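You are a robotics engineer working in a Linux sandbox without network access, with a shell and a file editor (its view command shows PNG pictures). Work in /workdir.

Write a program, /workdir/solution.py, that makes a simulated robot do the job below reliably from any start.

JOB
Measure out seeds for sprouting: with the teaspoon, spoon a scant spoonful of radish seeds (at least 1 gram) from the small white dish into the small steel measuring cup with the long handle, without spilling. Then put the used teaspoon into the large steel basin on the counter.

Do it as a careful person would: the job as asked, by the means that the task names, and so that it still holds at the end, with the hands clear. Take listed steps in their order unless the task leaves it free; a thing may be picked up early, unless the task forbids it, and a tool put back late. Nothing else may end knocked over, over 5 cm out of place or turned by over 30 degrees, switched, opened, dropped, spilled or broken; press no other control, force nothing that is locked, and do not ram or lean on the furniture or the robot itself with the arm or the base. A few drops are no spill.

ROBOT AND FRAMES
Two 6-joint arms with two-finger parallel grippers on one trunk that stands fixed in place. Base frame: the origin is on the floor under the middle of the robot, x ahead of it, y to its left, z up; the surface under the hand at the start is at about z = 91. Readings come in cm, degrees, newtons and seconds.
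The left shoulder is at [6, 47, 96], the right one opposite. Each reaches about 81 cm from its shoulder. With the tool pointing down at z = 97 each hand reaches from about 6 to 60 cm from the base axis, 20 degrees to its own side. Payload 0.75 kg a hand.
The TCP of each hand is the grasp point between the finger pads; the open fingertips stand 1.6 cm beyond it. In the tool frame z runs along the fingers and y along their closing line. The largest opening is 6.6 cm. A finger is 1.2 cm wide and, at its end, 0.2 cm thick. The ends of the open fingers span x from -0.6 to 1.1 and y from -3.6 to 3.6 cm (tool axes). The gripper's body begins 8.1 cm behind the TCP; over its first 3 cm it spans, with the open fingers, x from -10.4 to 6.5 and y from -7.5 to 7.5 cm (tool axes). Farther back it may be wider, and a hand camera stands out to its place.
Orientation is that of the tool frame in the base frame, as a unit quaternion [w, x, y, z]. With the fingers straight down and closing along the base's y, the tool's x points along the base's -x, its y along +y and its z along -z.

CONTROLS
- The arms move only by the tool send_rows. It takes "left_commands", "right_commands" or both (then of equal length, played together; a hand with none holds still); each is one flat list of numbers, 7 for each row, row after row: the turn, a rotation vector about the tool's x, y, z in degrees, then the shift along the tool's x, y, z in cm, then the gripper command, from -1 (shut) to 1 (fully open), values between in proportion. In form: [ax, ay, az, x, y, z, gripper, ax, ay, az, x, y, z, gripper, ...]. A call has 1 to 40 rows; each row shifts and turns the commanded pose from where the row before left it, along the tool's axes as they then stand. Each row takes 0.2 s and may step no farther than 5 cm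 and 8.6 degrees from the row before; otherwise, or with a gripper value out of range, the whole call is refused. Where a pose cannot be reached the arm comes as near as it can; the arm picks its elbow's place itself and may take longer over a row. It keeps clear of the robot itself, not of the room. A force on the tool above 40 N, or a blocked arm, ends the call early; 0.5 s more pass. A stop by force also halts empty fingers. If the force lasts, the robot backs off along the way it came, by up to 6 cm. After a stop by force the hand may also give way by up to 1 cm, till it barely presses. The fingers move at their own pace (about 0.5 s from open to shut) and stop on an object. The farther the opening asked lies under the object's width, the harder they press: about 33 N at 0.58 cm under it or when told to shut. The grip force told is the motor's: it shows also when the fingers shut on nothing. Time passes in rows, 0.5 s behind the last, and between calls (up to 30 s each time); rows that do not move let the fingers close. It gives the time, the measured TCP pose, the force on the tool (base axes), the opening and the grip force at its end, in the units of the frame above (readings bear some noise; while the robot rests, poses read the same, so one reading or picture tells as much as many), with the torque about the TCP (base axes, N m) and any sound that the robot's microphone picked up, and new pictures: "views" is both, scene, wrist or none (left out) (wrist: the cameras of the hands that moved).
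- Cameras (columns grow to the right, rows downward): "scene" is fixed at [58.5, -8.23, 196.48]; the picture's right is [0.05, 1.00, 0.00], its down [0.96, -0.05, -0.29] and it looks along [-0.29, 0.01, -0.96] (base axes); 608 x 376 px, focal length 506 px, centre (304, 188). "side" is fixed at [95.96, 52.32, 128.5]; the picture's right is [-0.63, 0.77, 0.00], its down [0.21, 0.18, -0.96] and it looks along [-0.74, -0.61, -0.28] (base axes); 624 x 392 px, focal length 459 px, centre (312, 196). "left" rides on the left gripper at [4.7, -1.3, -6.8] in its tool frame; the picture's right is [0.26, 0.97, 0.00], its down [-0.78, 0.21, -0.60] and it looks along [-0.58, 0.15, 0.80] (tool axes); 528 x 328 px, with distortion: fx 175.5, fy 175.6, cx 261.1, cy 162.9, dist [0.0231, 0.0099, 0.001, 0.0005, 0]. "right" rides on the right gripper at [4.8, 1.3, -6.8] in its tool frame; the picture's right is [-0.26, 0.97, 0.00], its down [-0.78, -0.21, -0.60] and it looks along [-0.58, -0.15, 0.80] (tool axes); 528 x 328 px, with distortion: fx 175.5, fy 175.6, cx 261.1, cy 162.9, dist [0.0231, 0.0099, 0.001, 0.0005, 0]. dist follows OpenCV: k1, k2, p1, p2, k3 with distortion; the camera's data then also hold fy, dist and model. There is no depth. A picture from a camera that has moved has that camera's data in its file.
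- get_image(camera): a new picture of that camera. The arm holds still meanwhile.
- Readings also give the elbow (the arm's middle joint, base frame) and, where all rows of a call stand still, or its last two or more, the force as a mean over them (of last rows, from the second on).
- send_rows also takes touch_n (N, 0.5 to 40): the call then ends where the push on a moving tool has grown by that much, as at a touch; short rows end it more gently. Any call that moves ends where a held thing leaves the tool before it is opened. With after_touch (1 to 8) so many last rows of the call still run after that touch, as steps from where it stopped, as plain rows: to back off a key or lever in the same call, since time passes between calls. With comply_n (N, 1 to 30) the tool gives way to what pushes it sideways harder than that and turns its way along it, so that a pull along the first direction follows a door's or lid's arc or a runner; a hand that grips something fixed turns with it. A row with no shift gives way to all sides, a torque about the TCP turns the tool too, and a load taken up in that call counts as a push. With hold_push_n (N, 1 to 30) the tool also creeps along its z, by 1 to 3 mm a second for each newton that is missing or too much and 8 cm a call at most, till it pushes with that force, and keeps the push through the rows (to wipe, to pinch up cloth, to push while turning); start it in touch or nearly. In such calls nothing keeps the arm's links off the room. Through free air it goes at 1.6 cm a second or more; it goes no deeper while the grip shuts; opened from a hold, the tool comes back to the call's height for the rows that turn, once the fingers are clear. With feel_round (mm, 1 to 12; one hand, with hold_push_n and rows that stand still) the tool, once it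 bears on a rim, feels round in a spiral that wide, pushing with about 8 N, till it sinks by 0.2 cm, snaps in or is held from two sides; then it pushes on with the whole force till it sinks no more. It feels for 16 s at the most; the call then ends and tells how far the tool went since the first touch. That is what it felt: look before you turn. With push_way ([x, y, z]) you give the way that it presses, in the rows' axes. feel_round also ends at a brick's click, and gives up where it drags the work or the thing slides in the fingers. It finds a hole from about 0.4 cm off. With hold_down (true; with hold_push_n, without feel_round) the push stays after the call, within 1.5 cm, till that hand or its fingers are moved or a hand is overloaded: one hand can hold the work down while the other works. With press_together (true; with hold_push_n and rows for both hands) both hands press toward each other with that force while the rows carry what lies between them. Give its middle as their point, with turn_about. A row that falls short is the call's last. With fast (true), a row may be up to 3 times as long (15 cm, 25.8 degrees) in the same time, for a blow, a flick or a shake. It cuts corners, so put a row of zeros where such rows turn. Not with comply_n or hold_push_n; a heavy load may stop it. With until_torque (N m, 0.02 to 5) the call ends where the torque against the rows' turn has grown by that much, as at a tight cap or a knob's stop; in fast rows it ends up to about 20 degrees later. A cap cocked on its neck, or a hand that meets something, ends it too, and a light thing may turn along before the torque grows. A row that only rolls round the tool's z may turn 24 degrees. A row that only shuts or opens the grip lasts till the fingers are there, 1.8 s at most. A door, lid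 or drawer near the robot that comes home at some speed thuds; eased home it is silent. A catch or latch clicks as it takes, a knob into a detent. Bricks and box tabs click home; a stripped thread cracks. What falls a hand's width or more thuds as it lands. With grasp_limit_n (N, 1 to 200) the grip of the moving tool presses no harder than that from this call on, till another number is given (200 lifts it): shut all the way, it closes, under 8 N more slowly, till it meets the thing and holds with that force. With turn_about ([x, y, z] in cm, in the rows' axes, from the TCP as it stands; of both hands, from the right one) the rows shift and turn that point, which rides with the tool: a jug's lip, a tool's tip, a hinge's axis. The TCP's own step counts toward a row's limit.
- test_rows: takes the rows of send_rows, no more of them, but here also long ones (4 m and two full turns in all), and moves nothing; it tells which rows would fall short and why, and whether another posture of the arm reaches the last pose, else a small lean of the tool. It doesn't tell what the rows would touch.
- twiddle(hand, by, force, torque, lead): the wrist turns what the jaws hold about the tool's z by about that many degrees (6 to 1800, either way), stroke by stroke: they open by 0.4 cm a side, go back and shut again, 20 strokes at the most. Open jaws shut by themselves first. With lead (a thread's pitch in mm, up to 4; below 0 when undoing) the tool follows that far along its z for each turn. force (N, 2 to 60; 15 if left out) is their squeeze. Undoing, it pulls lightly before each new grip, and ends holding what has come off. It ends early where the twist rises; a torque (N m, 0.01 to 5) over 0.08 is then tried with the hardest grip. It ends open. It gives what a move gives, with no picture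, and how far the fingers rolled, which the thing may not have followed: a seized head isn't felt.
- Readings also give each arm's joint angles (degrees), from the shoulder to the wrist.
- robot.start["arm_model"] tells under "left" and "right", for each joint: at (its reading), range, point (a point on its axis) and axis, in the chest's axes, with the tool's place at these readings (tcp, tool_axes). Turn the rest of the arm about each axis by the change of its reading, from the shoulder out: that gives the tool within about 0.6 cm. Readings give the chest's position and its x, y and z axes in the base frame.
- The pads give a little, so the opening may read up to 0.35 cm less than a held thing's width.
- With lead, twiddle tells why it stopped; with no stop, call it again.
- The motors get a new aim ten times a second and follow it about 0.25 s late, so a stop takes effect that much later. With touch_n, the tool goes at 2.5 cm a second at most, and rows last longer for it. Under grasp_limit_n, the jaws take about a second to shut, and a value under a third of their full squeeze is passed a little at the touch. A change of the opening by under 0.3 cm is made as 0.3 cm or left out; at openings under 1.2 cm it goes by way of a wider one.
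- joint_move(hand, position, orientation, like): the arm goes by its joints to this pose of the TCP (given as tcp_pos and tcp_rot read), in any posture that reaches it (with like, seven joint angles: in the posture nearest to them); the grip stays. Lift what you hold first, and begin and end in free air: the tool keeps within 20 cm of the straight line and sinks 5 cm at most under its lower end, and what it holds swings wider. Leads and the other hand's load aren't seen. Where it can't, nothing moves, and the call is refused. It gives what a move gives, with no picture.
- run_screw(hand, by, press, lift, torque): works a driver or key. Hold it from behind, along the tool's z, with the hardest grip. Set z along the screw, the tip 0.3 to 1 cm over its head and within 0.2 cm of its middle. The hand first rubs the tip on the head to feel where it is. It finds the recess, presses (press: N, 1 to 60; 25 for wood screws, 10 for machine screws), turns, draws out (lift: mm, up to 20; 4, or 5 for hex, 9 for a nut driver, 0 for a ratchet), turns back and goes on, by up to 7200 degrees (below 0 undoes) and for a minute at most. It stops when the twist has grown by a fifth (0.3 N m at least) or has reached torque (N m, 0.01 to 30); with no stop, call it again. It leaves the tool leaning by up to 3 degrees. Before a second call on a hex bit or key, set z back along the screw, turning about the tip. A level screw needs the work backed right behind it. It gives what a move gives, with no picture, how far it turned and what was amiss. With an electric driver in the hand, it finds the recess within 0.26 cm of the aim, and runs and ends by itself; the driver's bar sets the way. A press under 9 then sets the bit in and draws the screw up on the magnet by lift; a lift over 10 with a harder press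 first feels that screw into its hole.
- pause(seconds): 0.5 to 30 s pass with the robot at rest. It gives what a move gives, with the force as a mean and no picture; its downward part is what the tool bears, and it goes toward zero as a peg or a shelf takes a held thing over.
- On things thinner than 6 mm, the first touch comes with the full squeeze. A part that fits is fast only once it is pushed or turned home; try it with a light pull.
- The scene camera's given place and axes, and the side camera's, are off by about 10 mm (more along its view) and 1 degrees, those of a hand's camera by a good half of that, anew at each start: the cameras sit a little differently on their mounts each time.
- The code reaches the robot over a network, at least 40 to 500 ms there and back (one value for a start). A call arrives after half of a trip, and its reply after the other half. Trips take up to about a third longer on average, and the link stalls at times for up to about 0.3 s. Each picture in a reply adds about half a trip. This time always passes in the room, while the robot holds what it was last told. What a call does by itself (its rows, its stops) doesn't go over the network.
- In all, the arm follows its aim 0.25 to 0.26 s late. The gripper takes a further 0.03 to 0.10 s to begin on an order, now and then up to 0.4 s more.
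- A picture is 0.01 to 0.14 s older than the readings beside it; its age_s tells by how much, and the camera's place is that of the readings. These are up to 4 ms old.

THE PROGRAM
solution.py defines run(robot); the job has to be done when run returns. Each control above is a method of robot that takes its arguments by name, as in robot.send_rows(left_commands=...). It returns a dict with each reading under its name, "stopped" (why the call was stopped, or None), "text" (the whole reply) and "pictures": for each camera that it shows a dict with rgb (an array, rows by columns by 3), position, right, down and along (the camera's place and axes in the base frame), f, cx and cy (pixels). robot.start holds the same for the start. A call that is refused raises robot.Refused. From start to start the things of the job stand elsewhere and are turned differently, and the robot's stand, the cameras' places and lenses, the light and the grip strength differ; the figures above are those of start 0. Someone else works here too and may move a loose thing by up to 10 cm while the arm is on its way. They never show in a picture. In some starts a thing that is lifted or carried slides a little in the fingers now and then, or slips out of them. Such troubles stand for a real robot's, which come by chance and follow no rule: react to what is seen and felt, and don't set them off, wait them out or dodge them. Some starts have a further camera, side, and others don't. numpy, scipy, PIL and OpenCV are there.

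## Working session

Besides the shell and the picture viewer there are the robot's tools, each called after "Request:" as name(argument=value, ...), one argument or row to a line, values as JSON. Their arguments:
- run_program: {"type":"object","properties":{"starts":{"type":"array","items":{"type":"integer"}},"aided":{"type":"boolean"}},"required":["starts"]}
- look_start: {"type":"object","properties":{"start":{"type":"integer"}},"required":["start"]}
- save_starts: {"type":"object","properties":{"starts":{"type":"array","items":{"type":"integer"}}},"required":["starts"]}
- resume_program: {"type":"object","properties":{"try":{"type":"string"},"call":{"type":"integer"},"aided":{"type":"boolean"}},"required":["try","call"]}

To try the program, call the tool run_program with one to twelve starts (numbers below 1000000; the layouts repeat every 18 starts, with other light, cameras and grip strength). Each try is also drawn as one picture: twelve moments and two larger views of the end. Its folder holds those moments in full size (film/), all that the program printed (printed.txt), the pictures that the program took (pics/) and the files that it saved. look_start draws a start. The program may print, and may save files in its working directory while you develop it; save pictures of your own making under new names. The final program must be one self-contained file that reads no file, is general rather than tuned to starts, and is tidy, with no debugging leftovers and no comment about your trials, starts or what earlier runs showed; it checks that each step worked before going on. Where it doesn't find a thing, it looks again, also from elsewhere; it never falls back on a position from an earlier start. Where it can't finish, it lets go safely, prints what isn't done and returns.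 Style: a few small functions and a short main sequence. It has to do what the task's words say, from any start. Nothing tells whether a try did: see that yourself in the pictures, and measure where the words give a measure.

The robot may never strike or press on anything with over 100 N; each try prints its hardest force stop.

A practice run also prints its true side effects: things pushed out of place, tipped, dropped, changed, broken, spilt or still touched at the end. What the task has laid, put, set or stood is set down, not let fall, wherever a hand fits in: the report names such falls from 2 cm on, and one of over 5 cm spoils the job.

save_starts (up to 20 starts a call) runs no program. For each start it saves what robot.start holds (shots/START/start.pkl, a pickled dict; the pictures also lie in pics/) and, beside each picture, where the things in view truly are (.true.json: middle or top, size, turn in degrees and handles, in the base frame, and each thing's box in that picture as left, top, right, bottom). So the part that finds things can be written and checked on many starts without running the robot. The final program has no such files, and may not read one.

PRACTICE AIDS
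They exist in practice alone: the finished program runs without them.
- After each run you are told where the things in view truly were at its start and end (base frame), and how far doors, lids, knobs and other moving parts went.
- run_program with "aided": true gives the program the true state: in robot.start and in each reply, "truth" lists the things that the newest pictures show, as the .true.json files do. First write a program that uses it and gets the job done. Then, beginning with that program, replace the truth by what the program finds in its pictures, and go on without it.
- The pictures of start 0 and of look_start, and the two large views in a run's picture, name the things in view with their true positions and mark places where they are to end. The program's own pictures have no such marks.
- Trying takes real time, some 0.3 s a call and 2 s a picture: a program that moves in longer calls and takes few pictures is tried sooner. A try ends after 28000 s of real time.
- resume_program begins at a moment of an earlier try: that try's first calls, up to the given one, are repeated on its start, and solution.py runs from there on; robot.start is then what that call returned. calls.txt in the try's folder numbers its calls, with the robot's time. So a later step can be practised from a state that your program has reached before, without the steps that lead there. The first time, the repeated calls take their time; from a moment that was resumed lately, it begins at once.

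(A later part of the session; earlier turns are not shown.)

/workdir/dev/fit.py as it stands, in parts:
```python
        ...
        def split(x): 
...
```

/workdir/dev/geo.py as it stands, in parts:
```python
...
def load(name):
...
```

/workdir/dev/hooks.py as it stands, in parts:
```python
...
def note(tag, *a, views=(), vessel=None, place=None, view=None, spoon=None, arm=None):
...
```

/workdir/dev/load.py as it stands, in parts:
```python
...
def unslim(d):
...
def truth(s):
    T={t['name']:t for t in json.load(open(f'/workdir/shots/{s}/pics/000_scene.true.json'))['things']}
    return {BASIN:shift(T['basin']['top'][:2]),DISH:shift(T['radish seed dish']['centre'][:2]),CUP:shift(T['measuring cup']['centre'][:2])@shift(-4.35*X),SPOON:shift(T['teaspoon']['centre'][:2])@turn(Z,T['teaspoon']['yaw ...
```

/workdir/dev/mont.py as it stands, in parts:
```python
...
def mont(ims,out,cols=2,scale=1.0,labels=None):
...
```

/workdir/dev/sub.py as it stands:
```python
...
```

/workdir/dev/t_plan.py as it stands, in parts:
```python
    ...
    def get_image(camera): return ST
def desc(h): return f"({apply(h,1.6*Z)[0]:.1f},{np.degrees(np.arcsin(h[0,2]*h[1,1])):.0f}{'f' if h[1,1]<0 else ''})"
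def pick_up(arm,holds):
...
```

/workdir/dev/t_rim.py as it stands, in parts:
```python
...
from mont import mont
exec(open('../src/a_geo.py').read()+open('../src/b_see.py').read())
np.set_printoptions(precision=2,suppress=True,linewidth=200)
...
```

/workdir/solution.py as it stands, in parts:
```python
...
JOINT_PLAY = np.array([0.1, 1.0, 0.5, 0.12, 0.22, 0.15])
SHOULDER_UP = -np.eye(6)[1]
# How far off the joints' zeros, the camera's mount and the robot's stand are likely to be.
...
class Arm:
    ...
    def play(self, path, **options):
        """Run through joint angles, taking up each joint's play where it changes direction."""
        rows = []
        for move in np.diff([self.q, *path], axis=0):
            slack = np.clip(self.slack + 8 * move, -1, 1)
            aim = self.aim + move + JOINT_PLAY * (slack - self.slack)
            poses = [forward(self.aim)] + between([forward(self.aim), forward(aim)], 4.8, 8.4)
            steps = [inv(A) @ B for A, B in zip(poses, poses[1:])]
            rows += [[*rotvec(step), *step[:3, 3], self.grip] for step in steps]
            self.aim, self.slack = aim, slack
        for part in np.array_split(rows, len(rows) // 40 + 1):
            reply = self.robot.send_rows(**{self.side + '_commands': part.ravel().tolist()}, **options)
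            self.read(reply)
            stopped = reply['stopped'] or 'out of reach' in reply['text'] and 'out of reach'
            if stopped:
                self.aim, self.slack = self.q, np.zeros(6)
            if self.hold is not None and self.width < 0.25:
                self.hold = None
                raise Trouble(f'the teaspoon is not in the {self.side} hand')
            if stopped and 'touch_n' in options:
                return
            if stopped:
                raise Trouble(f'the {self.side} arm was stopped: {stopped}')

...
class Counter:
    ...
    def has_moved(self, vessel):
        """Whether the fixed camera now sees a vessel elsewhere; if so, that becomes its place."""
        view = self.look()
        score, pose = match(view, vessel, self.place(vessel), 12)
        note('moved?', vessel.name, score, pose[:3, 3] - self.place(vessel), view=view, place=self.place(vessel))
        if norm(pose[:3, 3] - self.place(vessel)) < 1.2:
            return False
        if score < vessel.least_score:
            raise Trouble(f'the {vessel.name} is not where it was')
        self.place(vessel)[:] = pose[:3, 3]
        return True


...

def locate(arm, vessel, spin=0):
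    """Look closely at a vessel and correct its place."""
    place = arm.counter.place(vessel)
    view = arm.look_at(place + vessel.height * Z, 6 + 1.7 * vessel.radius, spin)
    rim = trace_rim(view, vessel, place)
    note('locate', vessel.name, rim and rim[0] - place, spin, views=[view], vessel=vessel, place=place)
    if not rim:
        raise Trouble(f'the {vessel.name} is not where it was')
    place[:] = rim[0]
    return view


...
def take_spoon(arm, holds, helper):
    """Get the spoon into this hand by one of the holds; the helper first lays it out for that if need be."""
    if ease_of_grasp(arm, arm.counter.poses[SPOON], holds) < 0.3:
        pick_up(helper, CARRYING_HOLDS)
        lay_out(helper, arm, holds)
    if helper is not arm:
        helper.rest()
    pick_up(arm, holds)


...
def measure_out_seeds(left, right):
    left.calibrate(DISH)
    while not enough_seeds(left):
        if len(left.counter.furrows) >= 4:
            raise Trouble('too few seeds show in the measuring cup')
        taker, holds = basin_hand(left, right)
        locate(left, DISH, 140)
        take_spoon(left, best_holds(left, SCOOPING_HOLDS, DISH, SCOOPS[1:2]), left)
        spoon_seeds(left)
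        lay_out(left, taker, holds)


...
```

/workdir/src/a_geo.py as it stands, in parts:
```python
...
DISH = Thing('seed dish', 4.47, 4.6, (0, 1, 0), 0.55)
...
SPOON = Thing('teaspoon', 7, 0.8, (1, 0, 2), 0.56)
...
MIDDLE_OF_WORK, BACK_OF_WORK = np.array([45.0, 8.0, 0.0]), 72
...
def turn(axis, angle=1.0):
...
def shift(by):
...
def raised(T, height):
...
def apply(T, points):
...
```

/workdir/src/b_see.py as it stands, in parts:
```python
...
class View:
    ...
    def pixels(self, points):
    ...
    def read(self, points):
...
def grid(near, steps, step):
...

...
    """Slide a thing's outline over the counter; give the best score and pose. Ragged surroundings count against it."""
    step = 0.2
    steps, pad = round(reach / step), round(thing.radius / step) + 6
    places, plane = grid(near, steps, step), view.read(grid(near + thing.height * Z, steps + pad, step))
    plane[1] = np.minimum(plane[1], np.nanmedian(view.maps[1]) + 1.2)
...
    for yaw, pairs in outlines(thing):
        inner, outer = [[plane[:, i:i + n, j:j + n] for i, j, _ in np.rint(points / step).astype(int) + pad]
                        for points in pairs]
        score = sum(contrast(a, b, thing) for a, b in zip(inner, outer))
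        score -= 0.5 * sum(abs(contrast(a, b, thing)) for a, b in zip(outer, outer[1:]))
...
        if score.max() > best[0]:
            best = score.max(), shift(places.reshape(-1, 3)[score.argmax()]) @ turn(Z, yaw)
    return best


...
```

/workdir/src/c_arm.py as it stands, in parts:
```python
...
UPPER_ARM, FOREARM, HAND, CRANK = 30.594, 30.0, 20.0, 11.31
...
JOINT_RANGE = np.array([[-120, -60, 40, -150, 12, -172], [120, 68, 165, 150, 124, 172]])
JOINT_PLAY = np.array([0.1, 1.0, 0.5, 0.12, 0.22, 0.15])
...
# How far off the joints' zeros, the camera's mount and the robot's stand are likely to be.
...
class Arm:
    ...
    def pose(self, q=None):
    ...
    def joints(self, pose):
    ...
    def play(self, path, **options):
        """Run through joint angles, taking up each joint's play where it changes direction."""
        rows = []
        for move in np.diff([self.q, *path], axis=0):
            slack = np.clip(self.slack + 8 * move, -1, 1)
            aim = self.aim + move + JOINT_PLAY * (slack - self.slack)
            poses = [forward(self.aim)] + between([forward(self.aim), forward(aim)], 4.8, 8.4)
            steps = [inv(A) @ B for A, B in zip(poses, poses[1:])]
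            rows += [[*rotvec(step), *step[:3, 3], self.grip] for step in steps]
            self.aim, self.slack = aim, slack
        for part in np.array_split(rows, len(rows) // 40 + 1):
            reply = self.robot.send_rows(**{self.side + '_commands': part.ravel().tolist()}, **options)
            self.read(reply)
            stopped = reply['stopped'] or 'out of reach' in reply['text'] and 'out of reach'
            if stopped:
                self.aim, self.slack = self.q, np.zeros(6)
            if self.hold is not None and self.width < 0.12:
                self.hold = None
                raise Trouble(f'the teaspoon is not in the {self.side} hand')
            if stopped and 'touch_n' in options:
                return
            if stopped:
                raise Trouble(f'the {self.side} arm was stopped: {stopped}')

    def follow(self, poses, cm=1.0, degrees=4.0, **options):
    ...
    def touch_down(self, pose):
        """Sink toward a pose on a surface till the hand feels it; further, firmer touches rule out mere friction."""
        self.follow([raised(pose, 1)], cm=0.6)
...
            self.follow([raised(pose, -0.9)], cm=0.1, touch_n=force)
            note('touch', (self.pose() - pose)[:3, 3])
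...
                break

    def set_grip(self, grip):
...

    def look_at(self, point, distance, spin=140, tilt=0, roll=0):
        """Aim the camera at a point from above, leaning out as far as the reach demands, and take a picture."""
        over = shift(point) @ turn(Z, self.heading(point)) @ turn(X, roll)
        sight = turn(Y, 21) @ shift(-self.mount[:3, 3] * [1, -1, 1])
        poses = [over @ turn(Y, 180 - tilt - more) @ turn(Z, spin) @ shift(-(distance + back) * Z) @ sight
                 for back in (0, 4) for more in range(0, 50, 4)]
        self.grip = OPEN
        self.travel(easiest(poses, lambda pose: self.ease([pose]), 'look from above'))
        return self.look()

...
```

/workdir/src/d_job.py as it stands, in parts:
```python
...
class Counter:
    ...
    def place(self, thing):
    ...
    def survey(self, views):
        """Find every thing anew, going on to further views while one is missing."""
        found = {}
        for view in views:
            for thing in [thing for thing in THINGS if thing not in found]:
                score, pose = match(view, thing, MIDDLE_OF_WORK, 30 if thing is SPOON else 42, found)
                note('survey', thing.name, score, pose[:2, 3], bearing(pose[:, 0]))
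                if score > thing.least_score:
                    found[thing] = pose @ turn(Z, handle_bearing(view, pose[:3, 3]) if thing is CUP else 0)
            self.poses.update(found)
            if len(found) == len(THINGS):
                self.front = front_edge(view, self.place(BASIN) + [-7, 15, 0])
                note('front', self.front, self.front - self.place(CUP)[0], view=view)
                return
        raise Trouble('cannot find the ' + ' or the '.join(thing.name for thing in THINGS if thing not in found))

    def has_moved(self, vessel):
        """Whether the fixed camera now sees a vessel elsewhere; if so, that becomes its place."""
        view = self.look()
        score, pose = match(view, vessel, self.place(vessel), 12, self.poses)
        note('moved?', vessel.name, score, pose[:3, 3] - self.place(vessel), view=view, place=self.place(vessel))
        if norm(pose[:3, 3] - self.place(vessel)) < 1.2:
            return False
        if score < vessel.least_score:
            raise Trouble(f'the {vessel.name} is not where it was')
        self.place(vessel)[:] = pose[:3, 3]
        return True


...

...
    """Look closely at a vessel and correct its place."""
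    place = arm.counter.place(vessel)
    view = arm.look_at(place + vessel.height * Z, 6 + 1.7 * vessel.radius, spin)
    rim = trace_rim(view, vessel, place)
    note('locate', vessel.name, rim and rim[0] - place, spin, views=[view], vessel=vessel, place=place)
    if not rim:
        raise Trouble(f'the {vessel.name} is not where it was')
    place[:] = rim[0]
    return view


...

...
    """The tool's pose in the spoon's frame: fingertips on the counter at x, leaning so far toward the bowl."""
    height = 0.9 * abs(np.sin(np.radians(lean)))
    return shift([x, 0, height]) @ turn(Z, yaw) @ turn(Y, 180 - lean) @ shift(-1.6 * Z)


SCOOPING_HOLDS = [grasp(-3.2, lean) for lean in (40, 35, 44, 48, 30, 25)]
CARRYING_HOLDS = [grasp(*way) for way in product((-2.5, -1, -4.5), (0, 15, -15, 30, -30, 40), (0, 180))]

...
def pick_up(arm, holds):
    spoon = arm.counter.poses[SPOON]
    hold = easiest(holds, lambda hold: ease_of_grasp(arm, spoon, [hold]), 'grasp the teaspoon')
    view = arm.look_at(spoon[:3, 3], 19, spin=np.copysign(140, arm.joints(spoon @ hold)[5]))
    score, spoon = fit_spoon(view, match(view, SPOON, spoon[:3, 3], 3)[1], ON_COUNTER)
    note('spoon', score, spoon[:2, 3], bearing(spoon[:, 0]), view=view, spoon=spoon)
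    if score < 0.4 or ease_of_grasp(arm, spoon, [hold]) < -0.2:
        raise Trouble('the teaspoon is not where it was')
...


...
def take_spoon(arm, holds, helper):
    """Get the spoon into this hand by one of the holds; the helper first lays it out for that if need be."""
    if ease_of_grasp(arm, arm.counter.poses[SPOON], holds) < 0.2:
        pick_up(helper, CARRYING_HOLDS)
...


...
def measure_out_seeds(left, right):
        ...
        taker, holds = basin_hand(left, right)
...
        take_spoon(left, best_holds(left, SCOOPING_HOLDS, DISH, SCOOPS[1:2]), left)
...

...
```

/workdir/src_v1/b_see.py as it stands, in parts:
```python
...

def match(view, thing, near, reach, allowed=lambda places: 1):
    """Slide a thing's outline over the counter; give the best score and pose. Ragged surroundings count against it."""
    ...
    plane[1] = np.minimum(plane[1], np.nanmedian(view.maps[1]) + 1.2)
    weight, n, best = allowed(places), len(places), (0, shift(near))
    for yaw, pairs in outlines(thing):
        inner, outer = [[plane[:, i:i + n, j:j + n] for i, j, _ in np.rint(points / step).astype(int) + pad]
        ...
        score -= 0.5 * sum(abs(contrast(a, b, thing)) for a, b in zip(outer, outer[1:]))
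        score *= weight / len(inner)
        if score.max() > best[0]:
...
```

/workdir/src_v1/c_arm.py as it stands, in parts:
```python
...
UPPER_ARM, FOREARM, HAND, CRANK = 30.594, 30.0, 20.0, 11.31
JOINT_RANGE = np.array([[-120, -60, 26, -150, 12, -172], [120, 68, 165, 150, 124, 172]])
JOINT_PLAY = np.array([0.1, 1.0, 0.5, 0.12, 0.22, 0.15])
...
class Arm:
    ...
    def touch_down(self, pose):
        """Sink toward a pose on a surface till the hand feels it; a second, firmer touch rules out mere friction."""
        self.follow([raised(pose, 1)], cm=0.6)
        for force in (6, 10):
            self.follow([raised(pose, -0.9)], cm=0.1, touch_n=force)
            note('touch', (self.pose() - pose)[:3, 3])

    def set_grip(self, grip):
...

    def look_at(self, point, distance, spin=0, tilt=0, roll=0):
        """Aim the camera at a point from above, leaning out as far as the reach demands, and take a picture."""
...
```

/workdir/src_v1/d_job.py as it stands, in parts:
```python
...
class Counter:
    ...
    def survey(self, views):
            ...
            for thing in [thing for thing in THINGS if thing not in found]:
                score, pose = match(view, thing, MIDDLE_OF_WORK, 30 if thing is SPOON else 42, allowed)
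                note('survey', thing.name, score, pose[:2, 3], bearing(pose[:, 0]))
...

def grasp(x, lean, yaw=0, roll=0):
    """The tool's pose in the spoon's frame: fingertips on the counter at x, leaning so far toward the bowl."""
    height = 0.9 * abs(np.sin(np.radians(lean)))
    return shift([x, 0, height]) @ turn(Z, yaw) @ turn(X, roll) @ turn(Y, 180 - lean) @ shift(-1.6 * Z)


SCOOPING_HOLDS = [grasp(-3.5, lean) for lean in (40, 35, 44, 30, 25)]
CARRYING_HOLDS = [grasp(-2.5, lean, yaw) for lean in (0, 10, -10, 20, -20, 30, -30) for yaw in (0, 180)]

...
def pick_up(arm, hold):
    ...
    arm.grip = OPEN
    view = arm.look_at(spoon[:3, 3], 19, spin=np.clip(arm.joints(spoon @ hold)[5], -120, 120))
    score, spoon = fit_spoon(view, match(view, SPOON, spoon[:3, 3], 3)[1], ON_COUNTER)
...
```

View /workdir/pics/m.png

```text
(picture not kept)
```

```bash
cd /workdir && python3 - <<'EOF'
def sub(f,*pairs):
    s=open(f).read()
    for a,b in pairs:
        assert s.count(a)==1,(a,s.count(a))
        s=s.replace(a,b)
    open(f,'w').write(s)
open('dev/sub.py','w').write('''def sub(f,*pairs):
    f='/workdir/src/'+f+'.py' if '/' not in f else f
    s=open(f).read()
    for a,b in pairs:
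        assert s.count(a)==1,(a,s.count(a))
        s=s.replace(a,b)
    open(f,'w').write(s)
''')
sub('src/c_arm.py',
("JOINT_RANGE = np.array([[-120, -60, 26,","# The elbow is kept bent: near full stretch the joints' friction reads as a force that stops the arm.\nJOINT_RANGE = np.array([[-120, -60, 40,"),
("SHOULDER_UP = -np.eye(6)[1]","SHOULDER_UP = np.array([0, -1, -0.15, 0, 0, 0])"),
("self.width < 0.25","self.width < 0.12"),
("""        for force in (6, 10):
            self.follow([raised(pose, -0.9)], cm=0.1, touch_n=force)
            note('touch', (self.pose() - pose)[:3, 3])
""","""        for force in (6, 10, 13, 16):
            self.follow([raised(pose, -0.9)], cm=0.1, touch_n=force)
            note('touch', (self.pose() - pose)[:3, 3])
            if force >= 10 and (self.pose() - pose)[2, 3] < 0.35:
                break
"""),
("a second, firmer touch rules out","further, firmer touches rule out"),
("def look_at(self, point, distance, spin=0,","def look_at(self, point, distance, spin=140,"))
sub('src/d_job.py',
("""        found = {}

        def allowed(places):
            taken = [norm(places - pose[:3, 3], axis=-1) < thing.radius + 1 for thing, pose in found.items()]
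            return ~np.any(taken + [abs(places[..., 0] - MIDDLE_OF_WORK[0]) > 25], axis=0)

""","""        found = {}
"""),
("30 if thing is SPOON else 42, allowed)","30 if thing is SPOON else 42, found)"),
("match(view, vessel, self.place(vessel), 12)","match(view, vessel, self.place(vessel), 12, self.poses)"),
("def locate(arm, vessel, spin=0):","def locate(arm, vessel, spin=140):"),
("locate(left, DISH, 140)","locate(left, DISH)"),
("spin=np.clip(arm.joints(spoon @ hold)[5], -120, 120))","spin=np.copysign(140, arm.joints(spoon @ hold)[5]))"),
("def grasp(x, lean, yaw=0, roll=0):","def grasp(x, lean, yaw=0):"),
(" @ turn(X, roll) @ turn(Y, 180 - lean)"," @ turn(Y, 180 - lean)"),
("[grasp(-3.5, lean) for lean in (40, 35, 44, 30, 25)]","[grasp(-3.2, lean) for lean in (40, 35, 44, 48, 30, 25)]"),
("[grasp(-2.5, lean, yaw) for lean in (0, 10, -10, 20, -20, 30, -30) for yaw in (0, 180)]","[grasp(*way) for way in product((-2.5, -1, -4.5), (0, 15, -15, 30, -30, 40), (0, 180))]"),
("holds) < 0.3:","holds) < 0.2:"),
)
sub('src/b_see.py',
("def match(view, thing, near, reach, allowed=lambda places: 1):","def match(view, thing, near, reach, others=()):"),
("    weight, n, best = allowed(places), len(places), (0, shift(near))\n","""    free, n, best = abs(places - MIDDLE_OF_WORK)[..., 0] < 25, len(places), (0, shift(near))
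    for other in set(others) - {thing, SPOON}:
        free &= norm(places - others[other][:3, 3], axis=-1) > other.radius + 1
"""),
("score *= weight / len(inner)","score *= free / len(inner)"))
EOF
cd dev && python3 - <<'EOF'
from sub import sub
sub('./t_plan.py',("""def desc(h): return f"({np.degrees(np.arcsin(h[0,2])):.0f}{'f' if h[1,1]<0 else ''},{np.degrees(np.arcsin(h[2,1])):.0f})\"""","""def desc(h): return f"({apply(h,1.6*Z)[0]:.1f},{np.degrees(np.arcsin(h[0,2]*h[1,1])):.0f}{'f' if h[1,1]<0 else ''})\""""),(".replace(',0)',')')",""))
EOF
OMP_NUM_THREADS=1 python3 t_plan.py 18
```

```text
0 lpick(-3.2,30) | [tilt16 cl3.6] | dish12,-42 1.65 |  cup6,-24 2.00 | lay[32. 13.],-105 | rpick(-2.5,40f) | [tilt9 cl2.6] | asin2,-50 1.55 | lay[ 44. -14.],-50 6.59 5s
1 lpick(-3.2,35) | dish11,-44 1.92 |  cup6,-18 2.00 | lay[32. 13.],-105 | rpick(-2.5,40f) | [tilt9 cl2.6] | asin2,-48 1.55 | lay[ 44. -12.],-48 6.59 6s
2 lpick(-3.2,30) | dish12,11 1.03 |  cup6,-17 1.94 | lay[37. 10.],-105 | rpick(-2.5,40f) | [tilt9 cl2.6] | asin2,-72 1.34 | lay[ 49. -12.],-72 6.59 5s
3 lpick(-3.2,40) | dish11,-44 1.52 |  cup6,-22 1.54 | lay[37. 10.],-105 | rpick(-2.5,40f) | [tilt18 cl2.6] | asin2,-66 1.55 | lay[ 49. -17.],-66 6.59 5s
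4 lpick(-2.5,0) | lay[37.  6.],-90 | lpick(-3.2,48) | dish11,-61 1.92 |  cup6,-32 1.05 | lay[38. 10.],-120 | rpick(-2.5,40f) | [tilt9 cl2.6] | asin2,-66 1.55 | lay[ 49. -17.],-66 6.59 5s
5 lpick(-1.0,40f) 0.04 | [tilt18 cl1.0] | lay[36. 13.],-105 | lpick(-3.2,35) | dish12,-35 1.43 |  cup6,-18 2.00 | lay[32. 13.],-105 | rpick(-2.5,40f) | [tilt9 cl2.6] | asin2,-48 1.55 | lay[ 44. -12.],-48 6.59 7s
6 lpick(-3.2,44) | dish11,-64 2.00 |  cup6,-34 1.78 | lay[32. 13.],-105 | rpick(-2.5,40f) | [tilt18 cl2.6] | asin2,-33 1.48 | lay[ 43. -18.],-33 6.59 6s
7 lpick(-3.2,30) | dish11,-26 1.86 |  cup6,-11 2.00 | lay[34. 10.],-90 0.60 | rpick(-4.5,40f) 0.60 | [tilt9 cl3.0] | asin2,-117 1.04 | lay[51. -6.],-117 6.59 5s
8 lpick(-3.2,25) 0.60 | dish12,-0 1.04 |  cup6,-24 1.62 | lay[32. 13.],-105 | rpick(-2.5,40f) | [tilt19 cl2.6] | asin2,-3 1.05 | lay[ 35. -15.],-3 6.59 6s
9 lpick(-3.2,25) 0.93 | dish12,-35 1.88 |  cup6,-18 2.00 | lay[32. 13.],-105 | rpick(-2.5,40f) | [tilt9 cl2.6] | asin2,-48 1.55 | lay[ 44. -12.],-48 6.59 5s
10 lpick(-2.5,0) 0.40 | lay[43.  8.],-30 | lpick(-3.2,35) | dish12,-29 1.74 |  cup6,-11 2.00 | lay[35.  8.],-90 0.70 | rpick(-4.5,40f) 0.70 | [tilt9 cl1.7] | asin2,-47 1.66 | lay[ 43. -12.],-47 6.59 8s
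11 lpick(-3.2,40) | dish11,-52 1.57 |  cup6,-18 1.77 | lay[32. 13.],-105 | rpick(-2.5,40f) | [tilt16 cl2.6] | asin2,-12 1.55 | lay[ 35. -14.],-12 6.59 7s
12 lpick(-2.5,0) | lay[38. 10.],0 | lpick(-3.2,40) | [tilt13 cl3.1] | dish12,-43 1.38 |  cup6,-18 1.77 | lay[32. 13.],-105 | rpick(-2.5,40f) | [tilt9 cl2.6] | asin2,-46 1.55 | lay[ 42. -11.],-46 6.59 6s
13 lpick(-2.5,0) | lay[35.  8.],-105 | lpick(-3.2,35) | dish12,-38 1.12 |  cup6,-18 2.00 | lay[32. 13.],-105 | rpick(-2.5,40f) | [tilt9 cl2.6] | asin2,-48 1.55 | lay[ 44. -12.],-48 6.59 6s
14 lpick(-3.2,48) | dish10,-53 2.00 |  cup6,-35 2.00 | lay[39.  7.],-90 0.50 | rpick(-4.5,40f) 0.50 | [tilt9 cl1.9] | asin2,-61 1.93 | lay[ 46. -14.],-61 6.59 7s
15 lpick(-3.2,48) | dish11,-67 1.96 |  cup6,-34 1.34 | lay[32. 13.],-105 | rpick(-2.5,40f) | [tilt20 cl2.3] | asin2,-9 1.55 | lay[ 36. -20.],-9 6.59 7s
16 lpick(-3.2,30) | dish11,-41 2.00 |  cup6,-18 2.00 | lay[32. 13.],-105 | rpick(-2.5,40f) | [tilt16 cl2.6] | asin2,-15 1.55 | lay[ 36. -16.],-15 6.59 7s
17 lpick(-2.5,0) 0.40 | lay[43. 16.],-60 | lpick(-3.2,40) | dish12,-39 1.25 |  cup6,-11 1.58 | lay[40. 24.],-105 | lpick(-2.5,40f) | [tilt28 cl3.1] | asin2,123 0.93 | lay[41. -6.],123 6.59 3s
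0 of 18
```

```bash
cd /workdir/dev && cat > v_cup.py <<'EOF'
from load import *
ims=[];lab=[]
for r in sys.argv[1:]:
  for f in sorted(glob.glob(f'../runs/{r}/log.pkl')):
    E=[e for e in pickle.load(open(f,'rb')) if e['tag']=='locate' and 'cup' in e['a'][0] and e['a'][1] is not None]
    for e in E[:2]+E[-2:]:
            v=unslim(e['views'][0]);uv=v.pixels(grid(e['place']+e['a'][1]+0.3*Z,100,0.04)).astype('f4')
            o=cv2.remap(v.picture['rgb'][...,::-1],uv[...,0],uv[...,1],cv2.INTER_CUBIC).astype('f4')
            m=np.percentile(o[50:150,50:150],70);ims.append(np.clip(o*130/m,0,255).astype('u1'));lab.append(f"{f.split('/')[2]} {m:.0f} {e['a'][2]}")
mont(ims,'../pics/m.png',8,1,lab)
EOF
python3 v_cup.py '031*'; grep -h locate ../runs/031*/notes.txt | awk '{$1="";$2="";$3="";printf "%s;", $0}' | sed 's/measuring //g; s/seed //g; s/F[0-9]*//g; s/  */ /g' | cut -c1-2000
```

```text
 cup [ 0.43 -0.29 0. ] -140 ; cup [-0.07 0.09 0. ] 140 ; dish [0. 0.04 0. ] 140 ; cup [ 0.1 -0.09 0. ] -140 ; cup [-0.08 0.06 0. ] 140 ; cup [ 0.54 -0.51 0. ] -140 ; cup [-0.01 0.04 0. ] 140 ; dish [0.05 0.02 0. ] 140 ; cup [ 0.01 -0.06 0. ] -140 ; cup [-0.01 0.06 0. ] 140 ; cup [ 0.24 -0.29 0. ] -140 ; cup [-0.09 0.1 0. ] 140 ; dish [0.03 0.04 0. ] 140 ; cup [ 0.25 -0.49 0. ] -140 ; cup [-0.08 0.08 0. ] 140 ; dish [0.04 0.22 0. ] 140 ; cup [ 0.09 -0.08 0. ] -140 ; cup [-0.11 0.09 0. ] 140 ; cup [ 0.3 -0.22 0. ] -140 ; cup [-0.1 -0.01 0. ] 140 ; dish [0. 0.05 0. ] 140 ; cup [ 0.28 -0.24 0. ] -140 ; cup [-0.07 0.03 0. ] 140 ; dish [0.02 0.03 0. ] 140 ; cup [ 0.52 -0.25 0. ] -140 ; cup [-0.12 0.02 0. ] 140 ; dish [0.03 0.05 0. ] 140 ; cup [ 0.38 -0.26 0. ] -140 ; cup [-0.19 0.02 0. ] 140 ; cup [ 0.85 -0.26 0. ] -140 ; cup [-0.03 0.02 0. ] 140 ; dish [-0.01 0.03 0. ] 140 ; cup [ 0.67 -0.26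 0. ] -140 ; cup [-0.08 -0.02 0. ] 140 ; dish [-0. 0.02 0. ] 140 ; cup [ 0.85 -0.25 0. ] -140 ; cup [-0.06 0. 0. ] 140 ; cup [-0.2 0.11 0. ] -140 ; cup [-0.06 -0.05 0. ] 140 ; dish [-0.04 0.01 0. ] 140 ; cup [-0.2 0.06 0. ] -140 ; cup [-0.08 0.01 0. ] 140 ; dish [-0.03 0.02 0. ] 140 ; cup [0.07 0.01 0. ] -140 ; cup [-0.08 -0.01 0. ] 140 ; cup [ 0.86 -0.94 0. ] -140 ; cup [-0.07 0.02 0. ] 140 ; dish [-0.04 0.04 0. ] 140 ; cup [ 0.08 -0.02 0. ] -140 ; cup [-0.07 0.02 0. ] 140 ; cup [0.24 0.01 0. ] -140 ; cup [-0.09 0.02 0. ] 140 ; dish [-0.04 0.05 0. ] 140 ; cup [ 0.09 -0.02 0. ] -140 ; cup [-0.06 0.02 0. ] 140 ;
```

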